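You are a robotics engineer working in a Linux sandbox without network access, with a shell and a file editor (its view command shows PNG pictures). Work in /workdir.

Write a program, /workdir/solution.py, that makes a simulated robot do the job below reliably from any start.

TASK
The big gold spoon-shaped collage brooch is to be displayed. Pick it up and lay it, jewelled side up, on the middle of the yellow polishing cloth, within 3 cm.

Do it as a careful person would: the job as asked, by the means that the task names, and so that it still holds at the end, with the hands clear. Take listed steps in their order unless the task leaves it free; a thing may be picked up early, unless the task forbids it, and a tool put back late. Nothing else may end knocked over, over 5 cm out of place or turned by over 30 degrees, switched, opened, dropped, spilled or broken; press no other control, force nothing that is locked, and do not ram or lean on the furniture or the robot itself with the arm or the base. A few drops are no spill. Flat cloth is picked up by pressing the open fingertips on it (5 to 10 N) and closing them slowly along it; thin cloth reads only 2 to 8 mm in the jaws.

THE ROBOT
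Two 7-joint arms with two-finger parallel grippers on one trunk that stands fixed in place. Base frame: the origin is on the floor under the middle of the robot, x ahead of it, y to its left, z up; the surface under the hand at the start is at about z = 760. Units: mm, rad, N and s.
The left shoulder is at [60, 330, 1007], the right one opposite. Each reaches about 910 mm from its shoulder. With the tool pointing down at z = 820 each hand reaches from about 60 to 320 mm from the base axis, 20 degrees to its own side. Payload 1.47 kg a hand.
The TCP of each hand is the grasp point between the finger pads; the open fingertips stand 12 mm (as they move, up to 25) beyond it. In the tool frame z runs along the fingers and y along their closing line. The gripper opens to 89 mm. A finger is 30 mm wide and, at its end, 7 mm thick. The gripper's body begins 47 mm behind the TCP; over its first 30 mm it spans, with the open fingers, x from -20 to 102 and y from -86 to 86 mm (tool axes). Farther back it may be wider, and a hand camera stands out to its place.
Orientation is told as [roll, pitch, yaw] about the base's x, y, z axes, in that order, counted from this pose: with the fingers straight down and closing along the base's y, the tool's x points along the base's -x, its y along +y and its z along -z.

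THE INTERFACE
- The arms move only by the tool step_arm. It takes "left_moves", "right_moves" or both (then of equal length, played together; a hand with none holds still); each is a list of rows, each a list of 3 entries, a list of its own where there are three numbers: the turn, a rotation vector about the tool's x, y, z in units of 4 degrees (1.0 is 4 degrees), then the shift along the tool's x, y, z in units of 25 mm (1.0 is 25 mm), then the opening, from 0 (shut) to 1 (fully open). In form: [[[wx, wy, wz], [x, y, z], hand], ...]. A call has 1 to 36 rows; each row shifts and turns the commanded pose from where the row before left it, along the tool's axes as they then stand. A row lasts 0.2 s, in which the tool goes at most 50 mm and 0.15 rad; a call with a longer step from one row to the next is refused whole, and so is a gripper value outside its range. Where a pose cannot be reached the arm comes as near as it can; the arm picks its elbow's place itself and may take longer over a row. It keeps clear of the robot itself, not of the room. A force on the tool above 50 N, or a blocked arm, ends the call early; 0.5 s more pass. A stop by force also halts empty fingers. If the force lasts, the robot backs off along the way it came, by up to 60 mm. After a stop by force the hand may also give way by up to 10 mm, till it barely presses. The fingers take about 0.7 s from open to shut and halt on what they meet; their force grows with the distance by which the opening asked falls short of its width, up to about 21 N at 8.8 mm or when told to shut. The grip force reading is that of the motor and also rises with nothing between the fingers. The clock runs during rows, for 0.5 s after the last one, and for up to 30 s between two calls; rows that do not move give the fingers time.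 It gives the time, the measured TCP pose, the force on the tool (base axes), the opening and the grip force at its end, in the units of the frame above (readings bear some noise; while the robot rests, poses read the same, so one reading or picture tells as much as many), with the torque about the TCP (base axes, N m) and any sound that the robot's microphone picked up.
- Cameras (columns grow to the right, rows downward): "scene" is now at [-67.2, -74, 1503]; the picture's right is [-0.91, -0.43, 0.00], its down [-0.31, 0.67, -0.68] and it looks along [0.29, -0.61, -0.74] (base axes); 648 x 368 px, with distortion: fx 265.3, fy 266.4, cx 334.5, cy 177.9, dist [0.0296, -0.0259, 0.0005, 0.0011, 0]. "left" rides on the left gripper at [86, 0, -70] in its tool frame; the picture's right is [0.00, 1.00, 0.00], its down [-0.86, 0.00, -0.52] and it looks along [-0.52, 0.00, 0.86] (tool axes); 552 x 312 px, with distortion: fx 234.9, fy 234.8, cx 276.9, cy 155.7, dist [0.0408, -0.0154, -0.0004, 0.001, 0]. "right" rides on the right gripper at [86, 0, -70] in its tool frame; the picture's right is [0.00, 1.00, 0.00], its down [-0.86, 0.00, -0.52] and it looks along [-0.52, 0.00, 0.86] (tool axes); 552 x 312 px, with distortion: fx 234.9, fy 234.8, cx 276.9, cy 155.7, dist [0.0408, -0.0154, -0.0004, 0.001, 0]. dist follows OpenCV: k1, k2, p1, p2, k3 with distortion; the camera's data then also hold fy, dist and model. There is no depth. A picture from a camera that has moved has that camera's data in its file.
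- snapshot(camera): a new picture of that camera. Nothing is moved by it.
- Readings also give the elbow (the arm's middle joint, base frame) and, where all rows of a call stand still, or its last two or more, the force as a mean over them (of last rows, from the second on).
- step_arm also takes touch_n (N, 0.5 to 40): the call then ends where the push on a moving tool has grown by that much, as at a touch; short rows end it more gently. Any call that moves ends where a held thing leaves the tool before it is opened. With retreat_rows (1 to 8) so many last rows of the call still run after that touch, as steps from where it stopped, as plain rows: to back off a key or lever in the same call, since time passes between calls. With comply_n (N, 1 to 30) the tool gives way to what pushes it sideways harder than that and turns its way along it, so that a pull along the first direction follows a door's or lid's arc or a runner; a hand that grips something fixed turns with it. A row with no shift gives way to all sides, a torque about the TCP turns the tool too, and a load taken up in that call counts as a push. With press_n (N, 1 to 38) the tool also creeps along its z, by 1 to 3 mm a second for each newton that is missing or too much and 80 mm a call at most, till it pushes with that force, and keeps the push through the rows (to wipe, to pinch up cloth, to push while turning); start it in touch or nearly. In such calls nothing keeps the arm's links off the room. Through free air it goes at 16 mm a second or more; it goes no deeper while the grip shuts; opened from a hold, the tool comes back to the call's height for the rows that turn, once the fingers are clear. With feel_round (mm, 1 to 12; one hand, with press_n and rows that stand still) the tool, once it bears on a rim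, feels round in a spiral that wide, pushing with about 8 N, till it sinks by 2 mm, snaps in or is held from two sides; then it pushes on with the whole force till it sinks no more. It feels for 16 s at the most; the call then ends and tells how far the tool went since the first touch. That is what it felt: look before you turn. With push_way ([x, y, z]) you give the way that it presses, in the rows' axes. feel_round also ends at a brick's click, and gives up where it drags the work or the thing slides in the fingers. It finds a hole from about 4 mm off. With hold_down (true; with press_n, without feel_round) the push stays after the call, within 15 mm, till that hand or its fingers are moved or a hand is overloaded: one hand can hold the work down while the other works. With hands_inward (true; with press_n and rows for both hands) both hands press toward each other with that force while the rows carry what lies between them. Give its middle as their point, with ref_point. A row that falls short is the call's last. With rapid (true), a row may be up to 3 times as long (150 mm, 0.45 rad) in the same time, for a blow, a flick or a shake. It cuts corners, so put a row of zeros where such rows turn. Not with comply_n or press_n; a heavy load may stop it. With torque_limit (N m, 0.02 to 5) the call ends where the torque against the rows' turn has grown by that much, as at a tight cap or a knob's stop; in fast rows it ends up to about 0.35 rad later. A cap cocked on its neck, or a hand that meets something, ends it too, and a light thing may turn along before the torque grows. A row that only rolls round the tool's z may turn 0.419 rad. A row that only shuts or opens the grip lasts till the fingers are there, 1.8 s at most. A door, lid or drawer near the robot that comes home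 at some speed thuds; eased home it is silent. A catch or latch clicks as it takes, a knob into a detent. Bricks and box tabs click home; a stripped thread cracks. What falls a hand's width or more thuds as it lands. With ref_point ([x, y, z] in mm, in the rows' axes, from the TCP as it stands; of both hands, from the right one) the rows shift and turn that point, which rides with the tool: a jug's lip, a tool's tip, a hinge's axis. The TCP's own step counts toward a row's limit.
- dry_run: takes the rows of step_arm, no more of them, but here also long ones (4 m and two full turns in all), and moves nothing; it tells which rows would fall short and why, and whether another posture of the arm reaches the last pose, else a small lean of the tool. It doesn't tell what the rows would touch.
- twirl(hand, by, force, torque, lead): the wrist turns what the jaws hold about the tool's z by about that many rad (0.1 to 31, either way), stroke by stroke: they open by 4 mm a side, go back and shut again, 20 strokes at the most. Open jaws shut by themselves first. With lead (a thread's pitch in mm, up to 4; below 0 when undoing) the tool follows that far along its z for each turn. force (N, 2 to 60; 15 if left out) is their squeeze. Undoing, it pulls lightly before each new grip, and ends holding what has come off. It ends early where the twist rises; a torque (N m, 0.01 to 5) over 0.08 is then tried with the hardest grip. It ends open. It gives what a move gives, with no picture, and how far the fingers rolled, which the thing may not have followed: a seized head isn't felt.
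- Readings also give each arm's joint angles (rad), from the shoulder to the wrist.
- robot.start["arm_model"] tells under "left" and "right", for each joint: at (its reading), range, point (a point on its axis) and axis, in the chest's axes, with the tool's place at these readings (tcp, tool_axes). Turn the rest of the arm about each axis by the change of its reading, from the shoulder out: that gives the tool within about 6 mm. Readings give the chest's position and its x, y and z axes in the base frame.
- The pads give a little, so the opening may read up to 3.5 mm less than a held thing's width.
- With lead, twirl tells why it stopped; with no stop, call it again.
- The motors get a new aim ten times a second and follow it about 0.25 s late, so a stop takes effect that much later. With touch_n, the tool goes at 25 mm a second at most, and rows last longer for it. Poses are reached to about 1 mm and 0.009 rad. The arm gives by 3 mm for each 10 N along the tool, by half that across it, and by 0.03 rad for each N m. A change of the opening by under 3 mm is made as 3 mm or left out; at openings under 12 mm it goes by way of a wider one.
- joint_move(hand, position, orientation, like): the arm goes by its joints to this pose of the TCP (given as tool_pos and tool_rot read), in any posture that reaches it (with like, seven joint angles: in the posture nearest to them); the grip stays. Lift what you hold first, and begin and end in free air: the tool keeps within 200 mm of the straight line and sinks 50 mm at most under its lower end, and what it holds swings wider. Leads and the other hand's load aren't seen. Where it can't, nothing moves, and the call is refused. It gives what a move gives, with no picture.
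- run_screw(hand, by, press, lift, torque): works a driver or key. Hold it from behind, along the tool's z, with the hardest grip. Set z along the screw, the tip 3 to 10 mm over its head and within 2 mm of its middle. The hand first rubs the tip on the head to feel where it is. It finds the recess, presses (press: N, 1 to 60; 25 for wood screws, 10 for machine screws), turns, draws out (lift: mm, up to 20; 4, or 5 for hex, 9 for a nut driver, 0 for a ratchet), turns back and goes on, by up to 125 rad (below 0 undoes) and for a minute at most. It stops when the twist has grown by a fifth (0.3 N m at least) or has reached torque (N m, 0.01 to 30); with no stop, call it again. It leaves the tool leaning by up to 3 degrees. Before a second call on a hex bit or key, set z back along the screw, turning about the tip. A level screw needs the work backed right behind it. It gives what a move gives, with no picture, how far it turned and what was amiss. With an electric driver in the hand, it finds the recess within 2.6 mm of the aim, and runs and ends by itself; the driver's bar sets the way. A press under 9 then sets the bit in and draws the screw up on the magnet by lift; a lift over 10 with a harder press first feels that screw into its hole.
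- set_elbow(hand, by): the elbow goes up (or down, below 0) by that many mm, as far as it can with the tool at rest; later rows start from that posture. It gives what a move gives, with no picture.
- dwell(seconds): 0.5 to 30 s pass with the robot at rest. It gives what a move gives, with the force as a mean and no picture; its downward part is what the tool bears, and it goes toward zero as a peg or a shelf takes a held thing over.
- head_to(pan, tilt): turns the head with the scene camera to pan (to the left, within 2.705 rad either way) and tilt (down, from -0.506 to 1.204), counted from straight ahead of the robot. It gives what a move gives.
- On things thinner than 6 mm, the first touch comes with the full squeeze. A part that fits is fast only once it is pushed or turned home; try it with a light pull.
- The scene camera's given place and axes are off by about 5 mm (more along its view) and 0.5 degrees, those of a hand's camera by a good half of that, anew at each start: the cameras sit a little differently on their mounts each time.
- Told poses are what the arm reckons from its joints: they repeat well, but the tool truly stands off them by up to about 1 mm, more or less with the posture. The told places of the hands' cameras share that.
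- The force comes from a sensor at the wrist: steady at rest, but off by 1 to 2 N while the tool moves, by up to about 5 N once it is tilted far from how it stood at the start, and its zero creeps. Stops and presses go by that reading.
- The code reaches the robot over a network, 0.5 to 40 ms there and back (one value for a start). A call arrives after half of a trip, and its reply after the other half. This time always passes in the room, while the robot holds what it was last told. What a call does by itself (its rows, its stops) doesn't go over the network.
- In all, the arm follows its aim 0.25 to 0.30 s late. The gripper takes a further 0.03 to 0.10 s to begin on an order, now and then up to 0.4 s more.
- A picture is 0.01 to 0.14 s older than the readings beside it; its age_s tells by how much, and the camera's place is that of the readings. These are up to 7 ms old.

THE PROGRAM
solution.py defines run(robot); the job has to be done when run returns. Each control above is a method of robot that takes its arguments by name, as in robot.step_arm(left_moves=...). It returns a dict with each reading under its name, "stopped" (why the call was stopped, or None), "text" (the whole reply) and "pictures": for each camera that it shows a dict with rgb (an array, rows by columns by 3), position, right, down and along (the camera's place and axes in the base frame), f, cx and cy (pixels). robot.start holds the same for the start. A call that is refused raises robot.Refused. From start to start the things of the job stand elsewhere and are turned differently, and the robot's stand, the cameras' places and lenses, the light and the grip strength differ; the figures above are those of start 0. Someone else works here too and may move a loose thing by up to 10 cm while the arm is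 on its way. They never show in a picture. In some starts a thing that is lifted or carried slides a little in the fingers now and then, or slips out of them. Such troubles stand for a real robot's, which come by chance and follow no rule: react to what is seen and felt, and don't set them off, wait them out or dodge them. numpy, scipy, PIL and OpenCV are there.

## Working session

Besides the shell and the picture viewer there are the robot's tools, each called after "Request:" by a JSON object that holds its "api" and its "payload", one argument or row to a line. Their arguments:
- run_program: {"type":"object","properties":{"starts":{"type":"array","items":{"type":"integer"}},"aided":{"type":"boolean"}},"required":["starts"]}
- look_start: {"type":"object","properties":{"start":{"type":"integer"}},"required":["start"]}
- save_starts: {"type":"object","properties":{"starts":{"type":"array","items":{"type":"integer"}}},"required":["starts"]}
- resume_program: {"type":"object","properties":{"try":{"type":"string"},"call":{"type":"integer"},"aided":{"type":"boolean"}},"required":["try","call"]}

Start 0 reads:
time_s: 0.0
left_tool_pos: [453.8, -91.0, 975.3]
left_tool_rot: [0.0, 0.0, 0.0]
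left_wrist_force: [0.0, 0.0, 0.0]
left_moment: [0.0, 0.0, 0.0]
left_opening: 88.7
left_grip_force: 0.2
left_joint angles: [0.649, 0.363, 0.206, 1.553, -0.077, 1.234, -2.274]
left_elbow: [175.1, 229.0, 1263.0]
right_tool_pos: [371.1, -472.0, 1008.7]
right_tool_rot: [0.0, 0.0, 0.0]
right_wrist_force: [0.0, 0.0, 0.0]
right_moment: [0.0, 0.0, 0.0]
right_opening: 88.7
right_grip_force: 0.0
right_joint angles: [-1.189, -0.586, 0.618, 2.347, 0.337, 1.306, 2.395]
right_elbow: [41.1, -201.0, 1275.0]
chest position: [-0.3, 0.0, 1007.0]
chest axes: [[1.0, 0.0, 0.0], [0.0, 1.0, 0.0], [0.0, 0.0, 1.0]]
head pan, tilt: [-1.131, 0.827]
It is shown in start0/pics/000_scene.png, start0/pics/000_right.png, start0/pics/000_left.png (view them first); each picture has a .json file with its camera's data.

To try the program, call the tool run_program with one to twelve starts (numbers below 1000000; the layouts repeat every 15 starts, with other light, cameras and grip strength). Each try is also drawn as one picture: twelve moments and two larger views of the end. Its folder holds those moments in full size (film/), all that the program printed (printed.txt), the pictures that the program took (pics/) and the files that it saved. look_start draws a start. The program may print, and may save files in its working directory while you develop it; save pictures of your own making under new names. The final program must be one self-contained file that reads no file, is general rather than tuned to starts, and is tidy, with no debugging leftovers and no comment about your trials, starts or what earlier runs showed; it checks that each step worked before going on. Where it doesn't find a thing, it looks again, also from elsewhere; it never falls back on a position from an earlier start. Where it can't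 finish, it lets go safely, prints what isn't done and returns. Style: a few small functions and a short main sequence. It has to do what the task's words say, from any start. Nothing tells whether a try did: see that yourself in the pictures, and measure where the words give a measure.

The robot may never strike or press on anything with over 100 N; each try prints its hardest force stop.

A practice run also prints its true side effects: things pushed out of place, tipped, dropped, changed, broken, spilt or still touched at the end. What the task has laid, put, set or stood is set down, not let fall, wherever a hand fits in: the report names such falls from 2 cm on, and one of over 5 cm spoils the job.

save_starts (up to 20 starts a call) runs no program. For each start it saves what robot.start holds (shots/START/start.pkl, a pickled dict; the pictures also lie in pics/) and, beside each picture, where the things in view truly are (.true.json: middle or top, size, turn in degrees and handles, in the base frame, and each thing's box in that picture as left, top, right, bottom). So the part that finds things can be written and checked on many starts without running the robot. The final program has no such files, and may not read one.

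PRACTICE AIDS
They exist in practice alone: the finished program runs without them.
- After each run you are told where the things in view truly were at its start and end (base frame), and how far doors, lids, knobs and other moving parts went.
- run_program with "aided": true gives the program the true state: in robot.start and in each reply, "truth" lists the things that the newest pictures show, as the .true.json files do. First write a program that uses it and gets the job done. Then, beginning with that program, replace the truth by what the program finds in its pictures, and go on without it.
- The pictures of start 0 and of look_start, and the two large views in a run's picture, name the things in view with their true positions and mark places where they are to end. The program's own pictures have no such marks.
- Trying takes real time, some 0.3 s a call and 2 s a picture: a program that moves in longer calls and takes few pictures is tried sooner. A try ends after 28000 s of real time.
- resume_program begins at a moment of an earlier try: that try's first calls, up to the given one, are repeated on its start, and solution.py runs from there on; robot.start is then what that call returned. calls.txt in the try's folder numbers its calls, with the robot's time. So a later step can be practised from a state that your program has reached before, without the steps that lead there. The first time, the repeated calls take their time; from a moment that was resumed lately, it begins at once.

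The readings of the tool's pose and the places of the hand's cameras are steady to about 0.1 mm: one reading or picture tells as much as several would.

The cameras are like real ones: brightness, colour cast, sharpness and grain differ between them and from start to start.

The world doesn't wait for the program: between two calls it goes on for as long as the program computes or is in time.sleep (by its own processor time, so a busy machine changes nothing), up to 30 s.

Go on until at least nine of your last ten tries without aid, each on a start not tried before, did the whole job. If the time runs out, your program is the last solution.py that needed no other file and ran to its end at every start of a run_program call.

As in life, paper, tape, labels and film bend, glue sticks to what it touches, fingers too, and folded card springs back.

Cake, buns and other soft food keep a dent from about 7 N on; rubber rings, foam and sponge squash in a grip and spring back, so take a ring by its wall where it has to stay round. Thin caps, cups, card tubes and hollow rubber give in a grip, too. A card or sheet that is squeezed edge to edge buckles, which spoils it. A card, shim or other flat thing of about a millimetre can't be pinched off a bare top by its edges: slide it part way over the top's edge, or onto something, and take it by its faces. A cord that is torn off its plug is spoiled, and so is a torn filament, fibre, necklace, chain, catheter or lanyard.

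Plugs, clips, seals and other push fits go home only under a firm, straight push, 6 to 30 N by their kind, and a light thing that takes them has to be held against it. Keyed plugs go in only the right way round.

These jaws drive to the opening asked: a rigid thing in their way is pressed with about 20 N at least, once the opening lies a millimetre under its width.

```bash
cd /workdir; ls -laR . | head -50; cat start0/pics/*.json
```

```text
.:
total 16
drwxr-xr-x  4 agent agent 4096 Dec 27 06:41 .
drwxr-xr-x 22 root  root  4096 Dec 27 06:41 ..
drwxr-xr-x  2 agent agent 4096 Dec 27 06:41 pics
drwxr-xr-x  3 agent agent 4096 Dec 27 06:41 start0

./pics:
total 8
drwxr-xr-x 2 agent agent 4096 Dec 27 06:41 .
drwxr-xr-x 4 agent agent 4096 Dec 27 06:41 ..

./start0:
total 12
drwxr-xr-x 3 agent agent 4096 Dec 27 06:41 .
drwxr-xr-x 4 agent agent 4096 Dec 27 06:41 ..
drwxr-xr-x 2 agent agent 4096 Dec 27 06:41 pics

./start0/pics:
total 828
drwxr-xr-x 2 agent agent   4096 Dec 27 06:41 .
drwxr-xr-x 3 agent agent   4096 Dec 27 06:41 ..
-rw-r--r-- 1 agent agent    270 Jan  1  1970 000_left.json
-rw-r--r-- 1 agent agent 256151 Jan  1  1970 000_left.png
-rw-r--r-- 1 agent agent    272 Jan  1  1970 000_right.json
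-rw-r--r-- 1 agent agent 212751 Jan  1  1970 000_right.png
-rw-r--r-- 1 agent agent    275 Jan  1  1970 000_scene.json
-rw-r--r-- 1 agent agent 354904 Jan  1  1970 000_scene.png
{"position": [368.3, -91.6, 1046.4], "right": [0.0001, 1.0, -0.0003], "down": [0.856, 0.0001, 0.5169], "along": [0.5169, -0.0003, -0.856], "f": 234.9, "cx": 276.9, "cy": 155.7, "fy": 234.8, "dist": [0.0408, -0.0154, -0.0004, 0.001, 0], "model": "radial", "age_s": 0.035}{"position": [284.4, -471.2, 1078.9], "right": [0.0004, 1.0, -0.0009], "down": [0.8561, 0.0002, 0.5168], "along": [0.5168, -0.001, -0.8561], "f": 234.9, "cx": 276.9, "cy": 155.7, "fy": 234.8, "dist": [0.0408, -0.0154, -0.0004, 0.001, 0], "model": "radial", "age_s": 0.022}{"position": [-67.2, -74.0, 1503.0], "right": [-0.9051, -0.4252, 0.0], "down": [-0.3132, 0.6667, -0.6763], "along": [0.2876, -0.6121, -0.7366], "f": 265.3, "cx": 334.5, "cy": 177.9, "fy": 266.4, "dist": [0.0296, -0.0259, 0.0005, 0.0011, 0], "model": "radial", "age_s": 0.051}
```

View /workdir/start0/pics/000_scene.png

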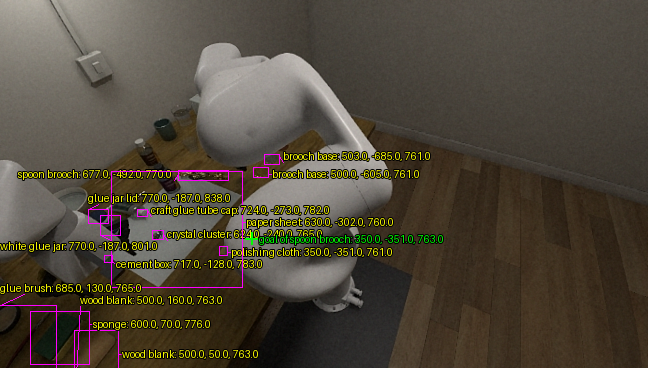

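View /workdir/start0/pics/000_right.png

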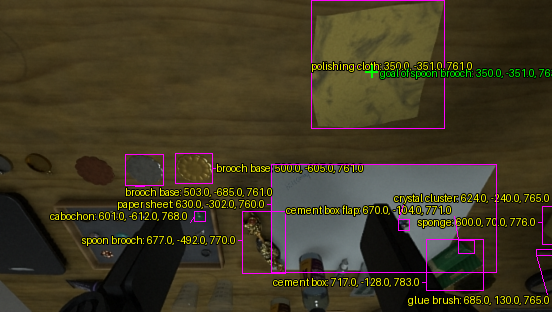

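View /workdir/start0/pics/000_left.png

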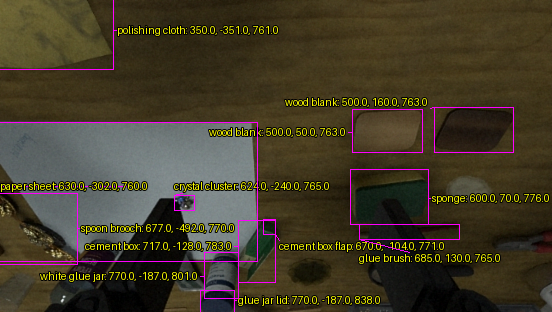

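Request:
{"api": "save_starts", "payload": {
  "starts": [0,1,2,3,4,5,6,7,8,9,10,11,12,13,14]
}}

```text
shots/0: start.pkl, pics/000_scene.true.json, pics/000_right.true.json, pics/000_left.true.json
shots/1: start.pkl, pics/000_scene.true.json, pics/000_right.true.json, pics/000_left.true.json
shots/2: start.pkl, pics/000_scene.true.json, pics/000_right.true.json, pics/000_left.true.json
shots/3: start.pkl, pics/000_scene.true.json, pics/000_right.true.json, pics/000_left.true.json
shots/4: start.pkl, pics/000_scene.true.json, pics/000_right.true.json, pics/000_left.true.json
shots/5: start.pkl, pics/000_scene.true.json, pics/000_right.true.json, pics/000_left.true.json
shots/6: start.pkl, pics/000_scene.true.json, pics/000_right.true.json, pics/000_left.true.json
shots/7: start.pkl, pics/000_scene.true.json, pics/000_right.true.json, pics/000_left.true.json
shots/8: start.pkl, pics/000_scene.true.json, pics/000_right.true.json, pics/000_left.true.json
shots/9: start.pkl, pics/000_scene.true.json, pics/000_right.true.json, pics/000_left.true.json
shots/10: start.pkl, pics/000_scene.true.json, pics/000_right.true.json, pics/000_left.true.json
shots/11: start.pkl, pics/000_scene.true.json, pics/000_right.true.json, pics/000_left.true.json
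shots/12: start.pkl, pics/000_scene.true.json, pics/000_right.true.json, pics/000_left.true.json
shots/13: start.pkl, pics/000_scene.true.json, pics/000_right.true.json, pics/000_left.true.json
shots/14: start.pkl, pics/000_scene.true.json, pics/000_right.true.json, pics/000_left.true.json
```

```bash
cd /workdir; ls -R shots | head -40; nproc; free -g; python3 -c "import cv2,scipy,numpy,sys;print(cv2.__version__,scipy.__version__,numpy.__version__,sys.version)"; pip list 2>/dev/null
```

```text
shots:
0
1
10
11
12
13
14
2
3
4
5
6
7
8
9

shots/0:
pics
start.pkl

shots/0/pics:
000_left.json
000_left.png
000_left.true.json
000_right.json
000_right.png
000_right.true.json
000_scene.json
000_scene.png
000_scene.true.json

shots/1:
pics
start.pkl

shots/1/pics:
000_left.json
000_left.png
000_left.true.json
2
               total        used        free      shared  buff/cache   available
Mem:               3           0           3           0           0           3
Swap:              0           0           0
4.12.0 1.16.1 2.3.5 3.13.15 (main, Aug  5 2026, 12:25:43) [GCC 15.3.0]
```

```bash
cd /workdir; cat shots/0/pics/000_right.true.json; echo; python3 -c "
import pickle,json,numpy as np
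d=pickle.load(open('shots/0/start.pkl','rb'))
for k,v in d.items():
    if k=='pictures':
        for c,p in v.items(): print(c,{a:(b.shape if a=='rgb' else b) for a,b in p.items()})
    else: print(k,v)
for s in range(15):
    d=pickle.load(open(f'shots/{s}/start.pkl','rb'))
    print(s,d['left_tool_pos'],d['left_tool_rot'],d['right_tool_pos'],d['right_tool_rot'],[v for k,v in d.items() if 'head' in k], d['pictures']['scene']['position'])
"
```

```text
{"time_s": 0.0, "things": [{"name": "spoon brooch", "centre": [677.0, -492.0, 770.0], "size": [82.0, 175.0, 20.0], "yaw": -90.0, "tilt": 0, "foot_top_z": [760.0, 780.0], "box": [242, 211, 285, 273]}, {"name": "polishing cloth", "centre": [350.0, -351.0, 761.0], "corners": [[424.0, -410.0, 761.0], [409.0, -272.0, 761.0], [272.0, -287.0, 761.0], [286.0, -425.0, 761.0]], "top_z": 765.0, "own_corners": [[272.0, -287.0, 761.0], [286.0, -425.0, 761.0], [424.0, -410.0, 761.0], [409.0, -272.0, 761.0]], "lies_open": 0.94, "box": [311, 0, 444, 128]}, {"name": "wood blank", "centre": [500.0, 50.0, 763.0], "size": [80.0, 56.0, 6.0], "yaw": -87.0, "tilt": 0, "foot_top_z": [760.0, 766.0]}, {"name": "sponge", "centre": [600.0, 70.0, 776.0], "corners": [[637.0, 31.0, 763.0], [622.0, 119.0, 763.0], [563.0, 109.0, 763.0], [578.0, 21.0, 777.0]], "top_z": 792.0, "box": [542, 206, 559, 244]}, {"name": "cement box flap", "centre": [670.0, -104.0, 771.0], "handles": [[670.0, -104.0, 763.0]], "moves": "turns", "axis": [0.46, 0.89, 0.0], "pivot": [670.0, -104.0, 782.0], "now": -0.0, "shut_open": [0.0, 150.0], "box": [458, 240, 474, 253]}, {"name": "brooch base", "centre": [500.0, -605.0, 761.0], "size": [57.0, 57.0, 2.0], "yaw": -90.0, "tilt": 0, "foot_top_z": [760.0, 762.0], "box": [175, 153, 212, 183]}, {"name": "crystal cluster", "centre": [624.0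, -240.0, 765.0], "size": [36.0, 27.0, 9.0], "yaw": -90.0, "tilt": 0, "foot_top_z": [760.0, 770.0], "box": [398, 219, 409, 230]}, {"name": "wood blank", "centre": [500.0, 160.0, 763.0], "size": [80.0, 56.0, 6.0], "yaw": -94.0, "tilt": 0, "foot_top_z": [760.0, 766.0]}, {"name": "cement box", "centre": [717.0, -128.0, 783.0], "size": [104.0, 22.0, 46.0], "yaw": -27.0, "tilt": 0, "foot_top_z": [760.0, 806.0], "box": [426, 239, 483, 290]}, {"name": "paper sheet", "centre": [630.0, -302.0, 760.0], "corners": [[770.0, -480.0, 760.0], [770.0, -124.0, 760.0], [491.0, -124.0, 760.0], [491.0, -480.0, 760.0]], "top_z": 760.0, "own_corners": [[491.0, -124.0, 760.0], [491.0, -480.0, 760.0], [770.0, -480.0, 760.0], [770.0, -124.0, 760.0]], "lies_open": 1.0, "box": [271, 164, 496, 272]}, {"name": "brooch base", "centre": [503.0, -685.0, 761.0], "size": [57.0, 57.0, 2.0], "yaw": -77.0, "tilt": 0, "foot_top_z": [760.0, 762.0], "box": [125, 154, 163, 185]}, {"name": "glue jar lid", "centre": [770.0, -187.0, 838.0], "size": [50.0, 50.0, 14.0], "yaw": -52.0, "tilt": 0, "foot_top_z": [831.0, 846.0]}, {"name": "cabochon", "centre": [601.0, -612.0, 768.0], "size": [25.0, 18.0, 6.0], "yaw": -162.0, "tilt": 0, "foot_top_z": [765.0, 771.0], "box": [194, 211, 205, 221]}, {"name": "white glue jar", "centre": [770.0, -187.0, 801.0], "size": [50.0, 50.0, 82.0], "yaw": -52.0, "tilt": 0, "foot_top_z": [760.0, 842.0]}, {"name": "glue brush", "centre": [685.0, 130.0, 765.0], "size": [160.0, 11.0, 11.0], "yaw": -82.0, "tilt": 1, "foot_top_z": [758.0, 771.0], "box": [536, 249, 559, 255]}, {"name": "craft glue tube cap", "centre": [724.0, -273.0, 782.0], "size": [18.0, 18.0, 20.0], "yaw": -87.0, "tilt": 82, "foot_top_z": [771.0, 792.0]}]}
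stopped None
text time_s: 0.0
left_tool_pos: [453.8, -91.0, 975.3]
left_tool_rot: [0.0, 0.0, 0.0]
left_wrist_force: [0.0, 0.0, 0.0]
left_moment: [0.0, 0.0, 0.0]
left_opening: 88.7
left_grip_force: 0.2
left_joint angles: [0.649, 0.363, 0.206, 1.553, -0.077, 1.234, -2.274]
left_elbow: [175.1, 229.0, 1263.0]
right_tool_pos: [371.1, -472.0, 1008.7]
right_tool_rot: [0.0, 0.0, 0.0]
right_wrist_force: [0.0, 0.0, 0.0]
right_moment: [0.0, 0.0, 0.0]
right_opening: 88.7
right_grip_force: 0.0
right_joint angles: [-1.189, -0.586, 0.618, 2.347, 0.337, 1.306, 2.395]
right_elbow: [41.1, -201.0, 1275.0]
chest position: [-0.3, 0.0, 1007.0]
chest axes: [[1.0, 0.0, 0.0], [0.0, 1.0, 0.0], [0.0, 0.0, 1.0]]
head pan, tilt: [-1.131, 0.827]
time_s 0.0
left_tool_pos [453.8, -91.0, 975.3]
left_tool_rot [0.0, 0.0, 0.0]
left_wrist_force [0.0, 0.0, 0.0]
left_moment [0.0, 0.0, 0.0]
left_opening 88.7
left_grip_force 0.2
left_joint angles [0.649, 0.363, 0.206, 1.553, -0.077, 1.234, -2.274]
left_elbow [175.1, 229.0, 1263.0]
right_tool_pos [371.1, -472.0, 1008.7]
right_tool_rot [0.0, 0.0, 0.0]
right_wrist_force [0.0, 0.0, 0.0]
right_moment [0.0, 0.0, 0.0]
right_opening 88.7
right_grip_force 0.0
right_joint angles [-1.189, -0.586, 0.618, 2.347, 0.337, 1.306, 2.395]
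right_elbow [41.1, -201.0, 1275.0]
chest position [-0.3, 0.0, 1007.0]
chest axes [[1.0, 0.0, 0.0], [0.0, 1.0, 0.0], [0.0, 0.0, 1.0]]
head pan, tilt [-1.131, 0.827]
scene {'position': array([ -67.2,  -74. , 1503. ]), 'right': array([-0.9051, -0.4252,  0.    ]), 'down': array([-0.3132,  0.6667, -0.6763]), 'along': array([ 0.2876, -0.6121, -0.7366]), 'f': 265.3, 'cx': 334.5, 'cy': 177.9, 'fy': 266.4, 'dist': array([ 0.0296, -0.0259,  0.0005,  0.0011,  0.    ]), 'model': 'radial', 'age_s': 0.051, 'rgb': (368, 648, 3)}
right {'position': array([ 284.4, -471.2, 1078.9]), 'right': array([ 4.e-04,  1.e+00, -9.e-04]), 'down': array([8.561e-01, 2.000e-04, 5.168e-01]), 'along': array([ 0.5168, -0.001 , -0.8561]), 'f': 234.9, 'cx': 276.9, 'cy': 155.7, 'fy': 234.8, 'dist': array([ 0.0408, -0.0154, -0.0004,  0.001 ,  0.    ]), 'model': 'radial', 'age_s': 0.022, 'rgb': (312, 552, 3)}
left {'position': array([ 368.3,  -91.6, 1046.4]), 'right': array([ 1.e-04,  1.e+00, -3.e-04]), 'down': array([8.560e-01, 1.000e-04, 5.169e-01]), 'along': array([ 5.169e-01, -3.000e-04, -8.560e-01]), 'f': 234.9, 'cx': 276.9, 'cy': 155.7, 'fy': 234.8, 'dist': array([ 0.0408, -0.0154, -0.0004,  0.001 ,  0.    ]), 'model': 'radial', 'age_s': 0.035, 'rgb': (312, 552, 3)}
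arm_model {'left': {'at': [0.64979, 0.36338, 0.20612, 1.55282, -0.07697, 1.23342, -2.27347], 'range': [[-3.05433, 3.05433], [-2.02458, 2.05949], [-3.05433, 3.05433], [-0.05236, 3.15905], [-3.05433, 3.05433], [-1.65806, 3.10669], [-3.05433, 3.05433]], 'point': [[60.0, 330.0, 0.0], [60.0, 330.0, 0.0], [142.9, 267.0, 273.9], [174.7, 229.4, 255.6], [404.6, -33.0, 215.1], [404.6, -33.0, 215.1], [453.7, -91.0, 118.1]], 'axis': [[0.0, 0.0, -1.0], [0.605, 0.7962, 0.0], [-0.283, 0.2151, -0.9347], [0.7445, 0.6637, -0.0727], [-0.6097, 0.7202, 0.331], [0.7632, 0.6461, -0.0001], [0.0001, 0.0001, 1.0]], 'slides': [False, False, False, False, False, False, False], 'tcp': [453.7, -91.0, -31.7], 'tool_axes': [[-1.0, 0.0002, 0.0001], [0.0002, 1.0, -0.0001], [-0.0001, -0.0001, -1.0]]}, 'right': {'at': [-1.18927, -0.58573, 0.61785, 2.34747, 0.33755, 1.30481, 2.39512], 'range': [[-3.05433, 3.05433], [-2.02458, 2.05949], [-3.05433, 3.05433], [-0.05236, 3.15905], [-3.05433, 3.05433], [-1.65806, 3.10669], [-3.05433, 3.05433]], 'point': [[60.0, -330.0, 0.0], [60.0, -330.0, 0.0], [-0.3, -179.7, 244.2], [41.2, -201.4, 267.8], [315.3, -420.1, 248.4], [315.3, -420.1, 248.4], [371.0, -471.8, 151.4]], 'axis': [[0.0, 0.0, 1.0], [0.9281, 0.3723, 0.0], [-0.2058, 0.5131, 0.8333], [0.5768, 0.7515, -0.3202], [0.7081, -0.6555, -0.2626], [0.6792, 0.734, -0.0007], [-0.0004, -0.0006, -1.0]], 'slides': [False, False, False, False, False, False, False], 'tcp': [371.0, -471.9, 1.6], 'tool_axes': [[-1.0, 0.0002, 0.0004], [0.0002, 1.0, -0.0006], [-0.0004, -0.0006, -1.0]]}}
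0 [453.8, -91.0, 975.3] [0.0, 0.0, 0.0] [371.1, -472.0, 1008.7] [0.0, 0.0, 0.0] [[-1.131, 0.827]] [ -67.2  -74.  1503. ]
1 [458.3, -63.7, 1001.0] [0.0, 0.0, 0.0] [288.1, -429.1, 1024.4] [0.0, 0.0, 0.0] [[-0.665, 0.915]] [ -41.5  -47.5 1496.1]
2 [462.5, -3.5, 1023.8] [0.0, 0.0, 0.0] [375.5, -495.5, 1066.4] [-0.002, 0.0, 0.0] [[-0.496, 0.714]] [ -25.5  -41.3 1512.6]
3 [458.9, -58.7, 1014.9] [0.0, 0.0, 0.0] [434.8, -470.9, 1031.3] [0.0, 0.0, 0.0] [[-1.077, 1.11]] [ -71.7  -56.3 1482.3]
4 [463.1, 9.6, 1058.6] [0.0, -0.002, 0.0] [456.5, -449.0, 991.5] [0.0, 0.0, 0.0] [[-0.291, 1.021]] [ -34.7  -20.1 1488.3]
5 [388.7, -45.5, 1065.5] [0.0, 0.0, 0.0] [410.2, -492.1, 1024.3] [0.002, 0.002, 0.0] [[-0.016, 1.114]] [-3.8300e+01 -1.1000e+00  1.4821e+03]
6 [496.9, -13.4, 990.7] [0.0, 0.0, -0.002] [413.5, -504.9, 970.6] [0.0, 0.0, -0.002] [[-0.251, 1.061]] [ -36.7  -16.8 1485.6]
7 [461.9, -21.3, 982.9] [0.0, 0.0, -0.002] [383.8, -513.0, 1058.7] [-0.002, 0.0, 0.0] [[-0.569, 0.796]] [ -31.8  -44.9 1505.6]
8 [390.2, -33.7, 1065.5] [0.002, 0.002, 0.0] [304.7, -410.0, 993.5] [0.0, -0.002, -0.002] [[-0.747, 0.838]] [ -42.4  -55.2 1502.2]
9 [461.2, -39.5, 973.0] [0.0, 0.0, 0.0] [400.4, -433.2, 1066.8] [-0.007, -0.002, 0.005] [[-0.764, 1.023]] [ -51.5  -48.6 1488.1]
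10 [455.1, -81.8, 1034.5] [0.0, 0.0, 0.0] [407.7, -475.7, 1065.9] [0.0, -0.002, 0.0] [[-0.337, 0.869]] [ -27.   -26.3 1499.7]
11 [488.5, -54.5, 963.6] [0.0, 0.0, 0.0] [289.2, -409.6, 979.0] [0.0, 0.0, 0.0] [[-0.6, 0.895]] [ -37.7  -44.1 1497.6]
12 [386.9, -59.8, 1062.9] [-0.002, 0.002, 0.002] [372.5, -519.6, 1037.3] [0.002, 0.0, -0.003] [[-0.396, 0.82]] [ -26.3  -31.7 1503.6]
13 [528.3, -77.8, 957.8] [0.0, 0.0, 0.0] [438.0, -467.7, 1061.3] [0.0, 0.0, 0.0] [[-0.445, 0.843]] [ -28.9  -34.9 1501.8]
14 [462.1, -23.9, 1052.7] [0.0, 0.0, 0.0] [376.6, -488.4, 988.5] [0.0, 0.0, 0.0] [[-0.148, 0.941]] [ -27.5  -11.1 1494.2]
```

```bash
cd /workdir; mkdir -p dev; cat > dev/mont.py <<'E'
import cv2,numpy as np,json,glob
rows=[]
for s in range(15):
    ims=[cv2.imread(f'shots/{s}/pics/000_{c}.png') for c in ('scene','right','left')]
    ims=[cv2.copyMakeBorder(i,0,368-i.shape[0],0,0,0) for i in ims]
    r=np.hstack(ims); cv2.putText(r,str(s),(5,20),0,0.7,(0,255,0),2); rows.append(r)
    T={}
    for c in ('scene','right','left'):
        for t in json.load(open(f'shots/{s}/pics/000_{c}.true.json'))['things']:
            T[(t['name'],tuple(t['centre']))]=t
    print('---',s)
    for k,t in T.items():
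        if k[0] in('spoon brooch','polishing cloth','paper sheet'): print('  ',{a:b for a,b in t.items() if a not in('box','own_corners')})
    print('   others',[(k[0],k[1]) for k in T if k[0] not in('spoon brooch','polishing cloth','paper sheet')])
for i in range(5): cv2.imwrite(f'dev/m{i}.png',np.vstack(rows[3*i:3*i+3]))
E
python3 dev/mont.py
```

```text
--- 0
   {'name': 'spoon brooch', 'centre': [677.0, -492.0, 770.0], 'size': [82.0, 175.0, 20.0], 'yaw': -90.0, 'tilt': 0, 'foot_top_z': [760.0, 780.0]}
   {'name': 'polishing cloth', 'centre': [350.0, -351.0, 761.0], 'corners': [[424.0, -410.0, 761.0], [409.0, -272.0, 761.0], [272.0, -287.0, 761.0], [286.0, -425.0, 761.0]], 'top_z': 765.0, 'lies_open': 0.94}
   {'name': 'paper sheet', 'centre': [630.0, -302.0, 760.0], 'corners': [[770.0, -480.0, 760.0], [770.0, -124.0, 760.0], [491.0, -124.0, 760.0], [491.0, -480.0, 760.0]], 'top_z': 760.0, 'lies_open': 1.0}
   others [('wood blank', (500.0, 50.0, 763.0)), ('sponge', (600.0, 70.0, 776.0)), ('cement box flap', (670.0, -104.0, 771.0)), ('brooch base', (500.0, -605.0, 761.0)), ('crystal cluster', (624.0, -240.0, 765.0)), ('wood blank', (500.0, 160.0, 763.0)), ('cement box', (717.0, -128.0, 783.0)), ('brooch base', (503.0, -685.0, 761.0)), ('glue jar lid', (770.0, -187.0, 838.0)), ('cabochon', (601.0, -612.0, 768.0)), ('white glue jar', (770.0, -187.0, 801.0)), ('glue brush', (685.0, 130.0, 765.0)), ('craft glue tube cap', (724.0, -273.0, 782.0))]
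--- 1
   {'name': 'spoon brooch', 'centre': [619.0, -455.0, 770.0], 'size': [82.0, 175.0, 20.0], 'yaw': -90.0, 'tilt': 0, 'foot_top_z': [760.0, 780.0]}
   {'name': 'polishing cloth', 'centre': [350.0, -301.0, 761.0], 'corners': [[424.0, -360.0, 761.0], [409.0, -222.0, 761.0], [272.0, -237.0, 761.0], [286.0, -375.0, 761.0]], 'top_z': 765.0, 'lies_open': 0.94}
   {'name': 'paper sheet', 'centre': [630.0, -252.0, 760.0], 'corners': [[770.0, -430.0, 760.0], [770.0, -74.0, 760.0], [491.0, -74.0, 760.0], [491.0, -430.0, 760.0]], 'top_z': 760.0, 'lies_open': 1.0}
   others [('wood blank', (500.0, 100.0, 763.0)), ('cement box flap', (670.0, -54.0, 771.0)), ('crystal cluster', (624.0, -190.0, 765.0)), ('sponge', (600.0, 120.0, 776.0)), ('cement box', (717.0, -78.0, 783.0)), ('glue jar lid', (770.0, -137.0, 838.0)), ('brooch base', (500.0, -555.0, 761.0)), ('wood blank', (500.0, 210.0, 763.0)), ('craft glue tube cap', (724.0, -223.0, 782.0)), ('white glue jar', (770.0, -137.0, 801.0)), ('brooch base', (503.0, -635.0, 761.0)), ('glue brush', (685.0, 180.0, 765.0)), ('epoxy resin bottle cap', (731.0, -348.0, 871.0))]
--- 2
   {'name': 'spoon brooch', 'centre': [729.0, -432.0, 770.0], 'size': [82.0, 175.0, 20.0], 'yaw': -90.0, 'tilt': 0, 'foot_top_z': [760.0, 780.0]}
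   {'name': 'polishing cloth', 'centre': [400.0, -301.0, 761.0], 'corners': [[474.0, -360.0, 761.0], [459.0, -222.0, 761.0], [322.0, -237.0, 761.0], [336.0, -375.0, 761.0]], 'top_z': 765.0, 'lies_open': 0.94}
   {'name': 'paper sheet', 'centre': [680.0, -252.0, 760.0], 'corners': [[820.0, -430.0, 760.0], [820.0, -75.0, 760.0], [541.0, -75.0, 760.0], [541.0, -430.0, 760.0]], 'top_z': 760.0, 'lies_open': 1.0}
   others [('wood blank', (550.0, 100.0, 763.0)), ('sponge', (650.0, 120.0, 776.0)), ('wood blank', (550.0, 210.0, 763.0)), ('brooch base', (550.0, -555.0, 761.0)), ('cement box flap', (720.0, -54.0, 771.0)), ('brooch base', (553.0, -635.0, 761.0)), ('crystal cluster', (674.0, -190.0, 765.0)), ('cement box', (767.0, -78.0, 783.0)), ('cabochon', (651.0, -562.0, 768.0)), ('glue brush', (735.0, 180.0, 765.0)), ('brooch base', (556.0, -715.0, 761.0)), ('glue jar lid', (820.0, -137.0, 838.0)), ('metal leaf', (648.0, -615.0, 767.0))]
--- 3
   {'name': 'spoon brooch', 'centre': [511.0, -484.0, 770.0], 'size': [82.0, 175.0, 20.0], 'yaw': -90.0, 'tilt': 0, 'foot_top_z': [760.0, 780.0]}
   {'name': 'polishing cloth', 'centre': [350.0, -351.0, 761.0], 'corners': [[424.0, -410.0, 761.0], [409.0, -272.0, 761.0], [272.0, -287.0, 761.0], [286.0, -425.0, 761.0]], 'top_z': 765.0, 'lies_open': 0.94}
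   {'name': 'paper sheet', 'centre': [630.0, -302.0, 760.0], 'corners': [[770.0, -480.0, 760.0], [770.0, -125.0, 760.0], [491.0, -125.0, 760.0], [491.0, -480.0, 760.0]], 'top_z': 760.0, 'lies_open': 1.0}
   others [('wood blank', (500.0, 50.0, 763.0)), ('sponge', (600.0, 70.0, 776.0)), ('brooch base', (500.0, -605.0, 761.0)), ('cement box flap', (670.0, -104.0, 771.0)), ('wood blank', (500.0, 160.0, 763.0)), ('cabochon', (601.0, -612.0, 768.0)), ('epoxy resin bottle cap', (731.0, -398.0, 871.0)), ('crystal cluster', (624.0, -240.0, 765.0)), ('brooch base', (503.0, -685.0, 761.0)), ('cement box', (717.0, -128.0, 783.0)), ('metal leaf', (598.0, -665.0, 767.0)), ('metal leaf', (652.0, -620.0, 767.0)), ('epoxy resin bottle', (731.0, -398.0, 818.0))]
--- 4
   {'name': 'spoon brooch', 'centre': [509.0, -95.0, 770.0], 'size': [82.0, 175.0, 20.0], 'yaw': -90.0, 'tilt': 0, 'foot_top_z': [760.0, 780.0]}
   {'name': 'polishing cloth', 'centre': [350.0, -301.0, 761.0], 'corners': [[424.0, -360.0, 761.0], [409.0, -222.0, 761.0], [272.0, -237.0, 761.0], [286.0, -375.0, 761.0]], 'top_z': 765.0, 'lies_open': 0.94}
   {'name': 'paper sheet', 'centre': [630.0, -252.0, 760.0], 'corners': [[770.0, -430.0, 760.0], [770.0, -75.0, 760.0], [491.0, -75.0, 760.0], [491.0, -430.0, 760.0]], 'top_z': 760.0, 'lies_open': 1.0}
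   others [('brooch base', (500.0, -555.0, 761.0)), ('cabochon', (601.0, -562.0, 768.0)), ('brooch base', (503.0, -635.0, 761.0)), ('wood blank', (500.0, 100.0, 763.0)), ('metal leaf', (598.0, -615.0, 767.0)), ('epoxy resin bottle cap', (731.0, -348.0, 871.0)), ('metal leaf', (652.0, -570.0, 767.0)), ('sponge', (600.0, 120.0, 776.0)), ('rhinestone', (600.0, -665.0, 769.0)), ('cabochon', (653.0, -617.0, 768.0)), ('epoxy resin bottle', (731.0, -348.0, 818.0)), ('ring', (704.0, -564.0, 767.0)), ('brooch base', (506.0, -715.0, 761.0))]
--- 5
   {'name': 'spoon brooch', 'centre': [540.0, -113.0, 770.0], 'size': [82.0, 175.0, 20.0], 'yaw': -90.0, 'tilt': 0, 'foot_top_z': [760.0, 780.0]}
   {'name': 'polishing cloth', 'centre': [350.0, -301.0, 761.0], 'corners': [[424.0, -360.0, 761.0], [409.0, -222.0, 761.0], [272.0, -237.0, 761.0], [286.0, -375.0, 761.0]], 'top_z': 765.0, 'lies_open': 0.94}
   others [('brooch base', (500.0, -555.0, 761.0)), ('brooch base', (503.0, -635.0, 761.0)), ('cabochon', (601.0, -562.0, 768.0)), ('metal leaf', (598.0, -615.0, 767.0)), ('wood blank', (500.0, 100.0, 763.0)), ('brooch base', (506.0, -715.0, 761.0)), ('rhinestone', (600.0, -665.0, 769.0)), ('metal leaf', (652.0, -570.0, 767.0)), ('cabochon', (653.0, -617.0, 768.0)), ('epoxy resin bottle cap', (731.0, -348.0, 871.0)), ('pearl flower', (602.0, -711.0, 768.0)), ('sponge', (600.0, 120.0, 776.0)), ('pearl flower', (654.0, -669.0, 768.0)), ('ring', (704.0, -564.0, 767.0))]
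--- 6
   {'name': 'spoon brooch', 'centre': [468.0, -164.0, 770.0], 'size': [82.0, 175.0, 20.0], 'yaw': -90.0, 'tilt': 0, 'foot_top_z': [760.0, 780.0]}
   {'name': 'polishing cloth', 'centre': [400.0, -301.0, 761.0], 'corners': [[474.0, -360.0, 761.0], [459.0, -222.0, 761.0], [322.0, -237.0, 761.0], [336.0, -375.0, 761.0]], 'top_z': 765.0, 'lies_open': 0.94}
   others [('brooch base', (550.0, -555.0, 761.0)), ('wood blank', (550.0, 100.0, 763.0)), ('brooch base', (553.0, -635.0, 761.0)), ('sponge', (650.0, 120.0, 776.0)), ('cement box flap', (720.0, -54.0, 771.0)), ('cabochon', (651.0, -562.0, 768.0)), ('wood blank', (550.0, 210.0, 763.0)), ('brooch base', (556.0, -715.0, 761.0)), ('metal leaf', (648.0, -615.0, 767.0)), ('crystal cluster', (674.0, -190.0, 765.0)), ('cement box', (767.0, -78.0, 783.0)), ('metal leaf', (702.0, -570.0, 767.0)), ('cabochon', (703.0, -617.0, 768.0)), ('glue brush', (735.0, 180.0, 765.0))]
--- 7
   {'name': 'spoon brooch', 'centre': [525.0, -415.0, 770.0], 'size': [82.0, 175.0, 20.0], 'yaw': -90.0, 'tilt': 0, 'foot_top_z': [760.0, 780.0]}
   {'name': 'polishing cloth', 'centre': [350.0, -401.0, 761.0], 'corners': [[424.0, -460.0, 761.0], [409.0, -322.0, 761.0], [272.0, -337.0, 761.0], [286.0, -475.0, 761.0]], 'top_z': 765.0, 'lies_open': 0.94}
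   others [('wood blank', (500.0, 0.0, 763.0)), ('sponge', (600.0, 20.0, 776.0)), ('wood blank', (500.0, 110.0, 763.0)), ('cement box flap', (670.0, -154.0, 772.0)), ('glue brush', (685.0, 80.0, 765.0)), ('brooch base', (500.0, -655.0, 761.0)), ('cement box', (717.0, -178.0, 784.0)), ('crystal cluster', (624.0, -290.0, 765.0)), ('brooch base', (503.0, -735.0, 761.0)), ('cabochon', (601.0, -662.0, 768.0)), ('epoxy resin bottle cap', (731.0, -448.0, 871.0)), ('glue jar lid', (770.0, -237.0, 838.0)), ('scalloped plaque', (807.0, -76.0, 762.0)), ('magnifying glass', (790.0, 130.0, 769.0))]
--- 8
   {'name': 'spoon brooch', 'centre': [624.0, -480.0, 770.0], 'size': [82.0, 175.0, 20.0], 'yaw': -90.0, 'tilt': 0, 'foot_top_z': [760.0, 780.0]}
   {'name': 'polishing cloth', 'centre': [350.0, -351.0, 761.0], 'corners': [[424.0, -410.0, 761.0], [409.0, -272.0, 761.0], [272.0, -287.0, 761.0], [286.0, -425.0, 761.0]], 'top_z': 765.0, 'lies_open': 0.94}
   {'name': 'paper sheet', 'centre': [630.0, -302.0, 760.0], 'corners': [[770.0, -480.0, 760.0], [770.0, -124.0, 760.0], [491.0, -124.0, 760.0], [491.0, -480.0, 760.0]], 'top_z': 760.0, 'lies_open': 1.0}
   others [('wood blank', (500.0, 50.0, 763.0)), ('brooch base', (500.0, -605.0, 761.0)), ('sponge', (600.0, 70.0, 776.0)), ('wood blank', (500.0, 160.0, 763.0)), ('brooch base', (503.0, -685.0, 761.0)), ('cement box flap', (670.0, -104.0, 771.0)), ('crystal cluster', (624.0, -240.0, 765.0)), ('epoxy resin bottle cap', (731.0, -398.0, 871.0)), ('cement box', (717.0, -128.0, 783.0)), ('glue brush', (685.0, 130.0, 765.0))]
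--- 9
   {'name': 'spoon brooch', 'centre': [558.0, -121.0, 770.0], 'size': [82.0, 175.0, 20.0], 'yaw': -90.0, 'tilt': 0, 'foot_top_z': [760.0, 780.0]}
   {'name': 'polishing cloth', 'centre': [350.0, -351.0, 761.0], 'corners': [[424.0, -410.0, 761.0], [409.0, -272.0, 761.0], [272.0, -287.0, 761.0], [286.0, -425.0, 761.0]], 'top_z': 765.0, 'lies_open': 0.94}
   {'name': 'paper sheet', 'centre': [630.0, -302.0, 760.0], 'corners': [[770.0, -480.0, 760.0], [770.0, -124.0, 760.0], [491.0, -124.0, 760.0], [491.0, -480.0, 760.0]], 'top_z': 760.0, 'lies_open': 1.0}
   others [('wood blank', (500.0, 50.0, 763.0)), ('sponge', (600.0, 70.0, 776.0)), ('wood blank', (500.0, 160.0, 763.0)), ('cement box flap', (670.0, -104.0, 771.0)), ('crystal cluster', (624.0, -240.0, 765.0)), ('cement box', (717.0, -128.0, 783.0)), ('glue brush', (685.0, 130.0, 765.0)), ('brooch base', (500.0, -605.0, 761.0)), ('glue jar lid', (770.0, -187.0, 838.0)), ('epoxy resin bottle cap', (731.0, -398.0, 871.0)), ('white glue jar', (770.0, -187.0, 801.0)), ('craft glue tube cap', (724.0, -273.0, 782.0)), ('cabochon', (601.0, -612.0, 768.0))]
--- 10
   {'name': 'spoon brooch', 'centre': [439.0, -273.0, 770.0], 'size': [82.0, 175.0, 20.0], 'yaw': -90.0, 'tilt': 0, 'foot_top_z': [760.0, 780.0]}
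   {'name': 'polishing cloth', 'centre': [350.0, -401.0, 761.0], 'corners': [[424.0, -460.0, 761.0], [409.0, -322.0, 761.0], [272.0, -337.0, 761.0], [286.0, -475.0, 761.0]], 'top_z': 765.0, 'lies_open': 0.94}
   {'name': 'paper sheet', 'centre': [630.0, -352.0, 760.0], 'corners': [[770.0, -530.0, 760.0], [770.0, -174.0, 760.0], [491.0, -174.0, 760.0], [491.0, -530.0, 760.0]], 'top_z': 760.0, 'lies_open': 1.0}
   others [('wood blank', (500.0, 0.0, 763.0)), ('sponge', (600.0, 20.0, 776.0)), ('wood blank', (500.0, 110.0, 763.0)), ('cement box flap', (670.0, -154.0, 771.0)), ('brooch base', (500.0, -655.0, 761.0)), ('epoxy resin bottle cap', (731.0, -448.0, 871.0)), ('crystal cluster', (624.0, -290.0, 765.0)), ('cement box', (717.0, -178.0, 783.0)), ('glue brush', (685.0, 80.0, 765.0)), ('glue jar lid', (770.0, -237.0, 838.0)), ('cabochon', (601.0, -662.0, 768.0)), ('brooch base', (503.0, -735.0, 761.0)), ('epoxy resin bottle', (731.0, -448.0, 818.0))]
--- 11
   {'name': 'spoon brooch', 'centre': [636.0, -465.0, 770.0], 'size': [82.0, 175.0, 20.0], 'yaw': -90.0, 'tilt': 0, 'foot_top_z': [760.0, 780.0]}
   {'name': 'polishing cloth', 'centre': [400.0, -351.0, 761.0], 'corners': [[474.0, -410.0, 761.0], [459.0, -272.0, 761.0], [322.0, -287.0, 761.0], [336.0, -425.0, 761.0]], 'top_z': 765.0, 'lies_open': 0.94}
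   {'name': 'paper sheet', 'centre': [680.0, -302.0, 760.0], 'corners': [[820.0, -480.0, 760.0], [820.0, -124.0, 760.0], [541.0, -124.0, 760.0], [541.0, -480.0, 760.0]], 'top_z': 760.0, 'lies_open': 1.0}
   others [('wood blank', (550.0, 50.0, 763.0)), ('sponge', (650.0, 70.0, 776.0)), ('wood blank', (550.0, 160.0, 763.0)), ('cement box flap', (720.0, -104.0, 771.0)), ('crystal cluster', (674.0, -240.0, 765.0)), ('cement box', (767.0, -128.0, 783.0)), ('glue brush', (735.0, 130.0, 765.0)), ('glue jar lid', (820.0, -187.0, 838.0)), ('white glue jar', (820.0, -187.0, 801.0)), ('craft glue tube cap', (774.0, -273.0, 782.0)), ('scalloped plaque', (857.0, -26.0, 762.0)), ('brooch base', (553.0, -685.0, 761.0)), ('bead glue tube cap', (786.0, -326.0, 770.0))]
--- 12
   {'name': 'spoon brooch', 'centre': [585.0, -496.0, 770.0], 'size': [82.0, 175.0, 20.0], 'yaw': -90.0, 'tilt': 0, 'foot_top_z': [760.0, 780.0]}
   {'name': 'polishing cloth', 'centre': [350.0, -401.0, 761.0], 'corners': [[424.0, -460.0, 761.0], [409.0, -322.0, 761.0], [272.0, -337.0, 761.0], [286.0, -475.0, 761.0]], 'top_z': 765.0, 'lies_open': 0.94}
   {'name': 'paper sheet', 'centre': [630.0, -352.0, 760.0], 'corners': [[770.0, -530.0, 760.0], [770.0, -174.0, 760.0], [491.0, -174.0, 760.0], [491.0, -530.0, 760.0]], 'top_z': 760.0, 'lies_open': 1.0}
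   others [('wood blank', (500.0, 0.0, 763.0)), ('brooch base', (500.0, -655.0, 761.0)), ('wood blank', (500.0, 110.0, 763.0)), ('sponge', (600.0, 20.0, 776.0)), ('brooch base', (503.0, -735.0, 761.0)), ('cabochon', (601.0, -662.0, 768.0)), ('epoxy resin bottle cap', (731.0, -448.0, 871.0)), ('cement box flap', (670.0, -154.0, 772.0)), ('metal leaf', (652.0, -670.0, 767.0)), ('brooch base', (506.0, -815.0, 761.0)), ('rhinestone', (600.0, -765.0, 769.0)), ('epoxy resin bottle', (731.0, -448.0, 818.0)), ('crystal cluster', (624.0, -290.0, 765.0))]
--- 13
   {'name': 'spoon brooch', 'centre': [700.0, -487.0, 770.0], 'size': [82.0, 175.0, 20.0], 'yaw': -90.0, 'tilt': 0, 'foot_top_z': [760.0, 780.0]}
   {'name': 'polishing cloth', 'centre': [350.0, -351.0, 761.0], 'corners': [[424.0, -410.0, 761.0], [409.0, -272.0, 761.0], [272.0, -287.0, 761.0], [286.0, -425.0, 761.0]], 'top_z': 765.0, 'lies_open': 0.94}
   {'name': 'paper sheet', 'centre': [630.0, -302.0, 760.0], 'corners': [[770.0, -480.0, 760.0], [770.0, -124.0, 760.0], [491.0, -124.0, 760.0], [491.0, -480.0, 760.0]], 'top_z': 760.0, 'lies_open': 1.0}
   others [('wood blank', (500.0, 50.0, 763.0)), ('cement box flap', (670.0, -104.0, 771.0)), ('sponge', (600.0, 70.0, 776.0)), ('cement box', (717.0, -128.0, 783.0)), ('crystal cluster', (624.0, -240.0, 765.0)), ('glue jar lid', (770.0, -187.0, 838.0)), ('wood blank', (500.0, 160.0, 763.0)), ('white glue jar', (770.0, -187.0, 801.0)), ('glue brush', (685.0, 130.0, 765.0)), ('craft glue tube cap', (724.0, -273.0, 782.0)), ('brooch base', (500.0, -605.0, 761.0)), ('scalloped plaque', (807.0, -26.0, 762.0)), ('epoxy resin bottle cap', (731.0, -398.0, 871.0))]
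--- 14
   {'name': 'spoon brooch', 'centre': [538.0, -166.0, 770.0], 'size': [82.0, 175.0, 20.0], 'yaw': -90.0, 'tilt': 0, 'foot_top_z': [760.0, 780.0]}
   {'name': 'polishing cloth', 'centre': [350.0, -351.0, 761.0], 'corners': [[424.0, -410.0, 761.0], [409.0, -272.0, 761.0], [272.0, -287.0, 761.0], [286.0, -425.0, 761.0]], 'top_z': 765.0, 'lies_open': 0.94}
   {'name': 'paper sheet', 'centre': [630.0, -302.0, 760.0], 'corners': [[770.0, -480.0, 760.0], [770.0, -124.0, 760.0], [491.0, -124.0, 760.0], [491.0, -480.0, 760.0]], 'top_z': 760.0, 'lies_open': 1.0}
   others [('brooch base', (500.0, -605.0, 761.0)), ('wood blank', (500.0, 50.0, 763.0)), ('sponge', (600.0, 70.0, 776.0)), ('brooch base', (503.0, -685.0, 761.0)), ('cabochon', (601.0, -612.0, 768.0)), ('wood blank', (500.0, 160.0, 763.0)), ('cement box flap', (670.0, -104.0, 771.0)), ('metal leaf', (598.0, -665.0, 767.0)), ('metal leaf', (652.0, -620.0, 767.0)), ('brooch base', (506.0, -765.0, 761.0)), ('epoxy resin bottle cap', (731.0, -398.0, 871.0)), ('glue brush', (685.0, 130.0, 765.0)), ('cement box', (717.0, -128.0, 783.0))]
```

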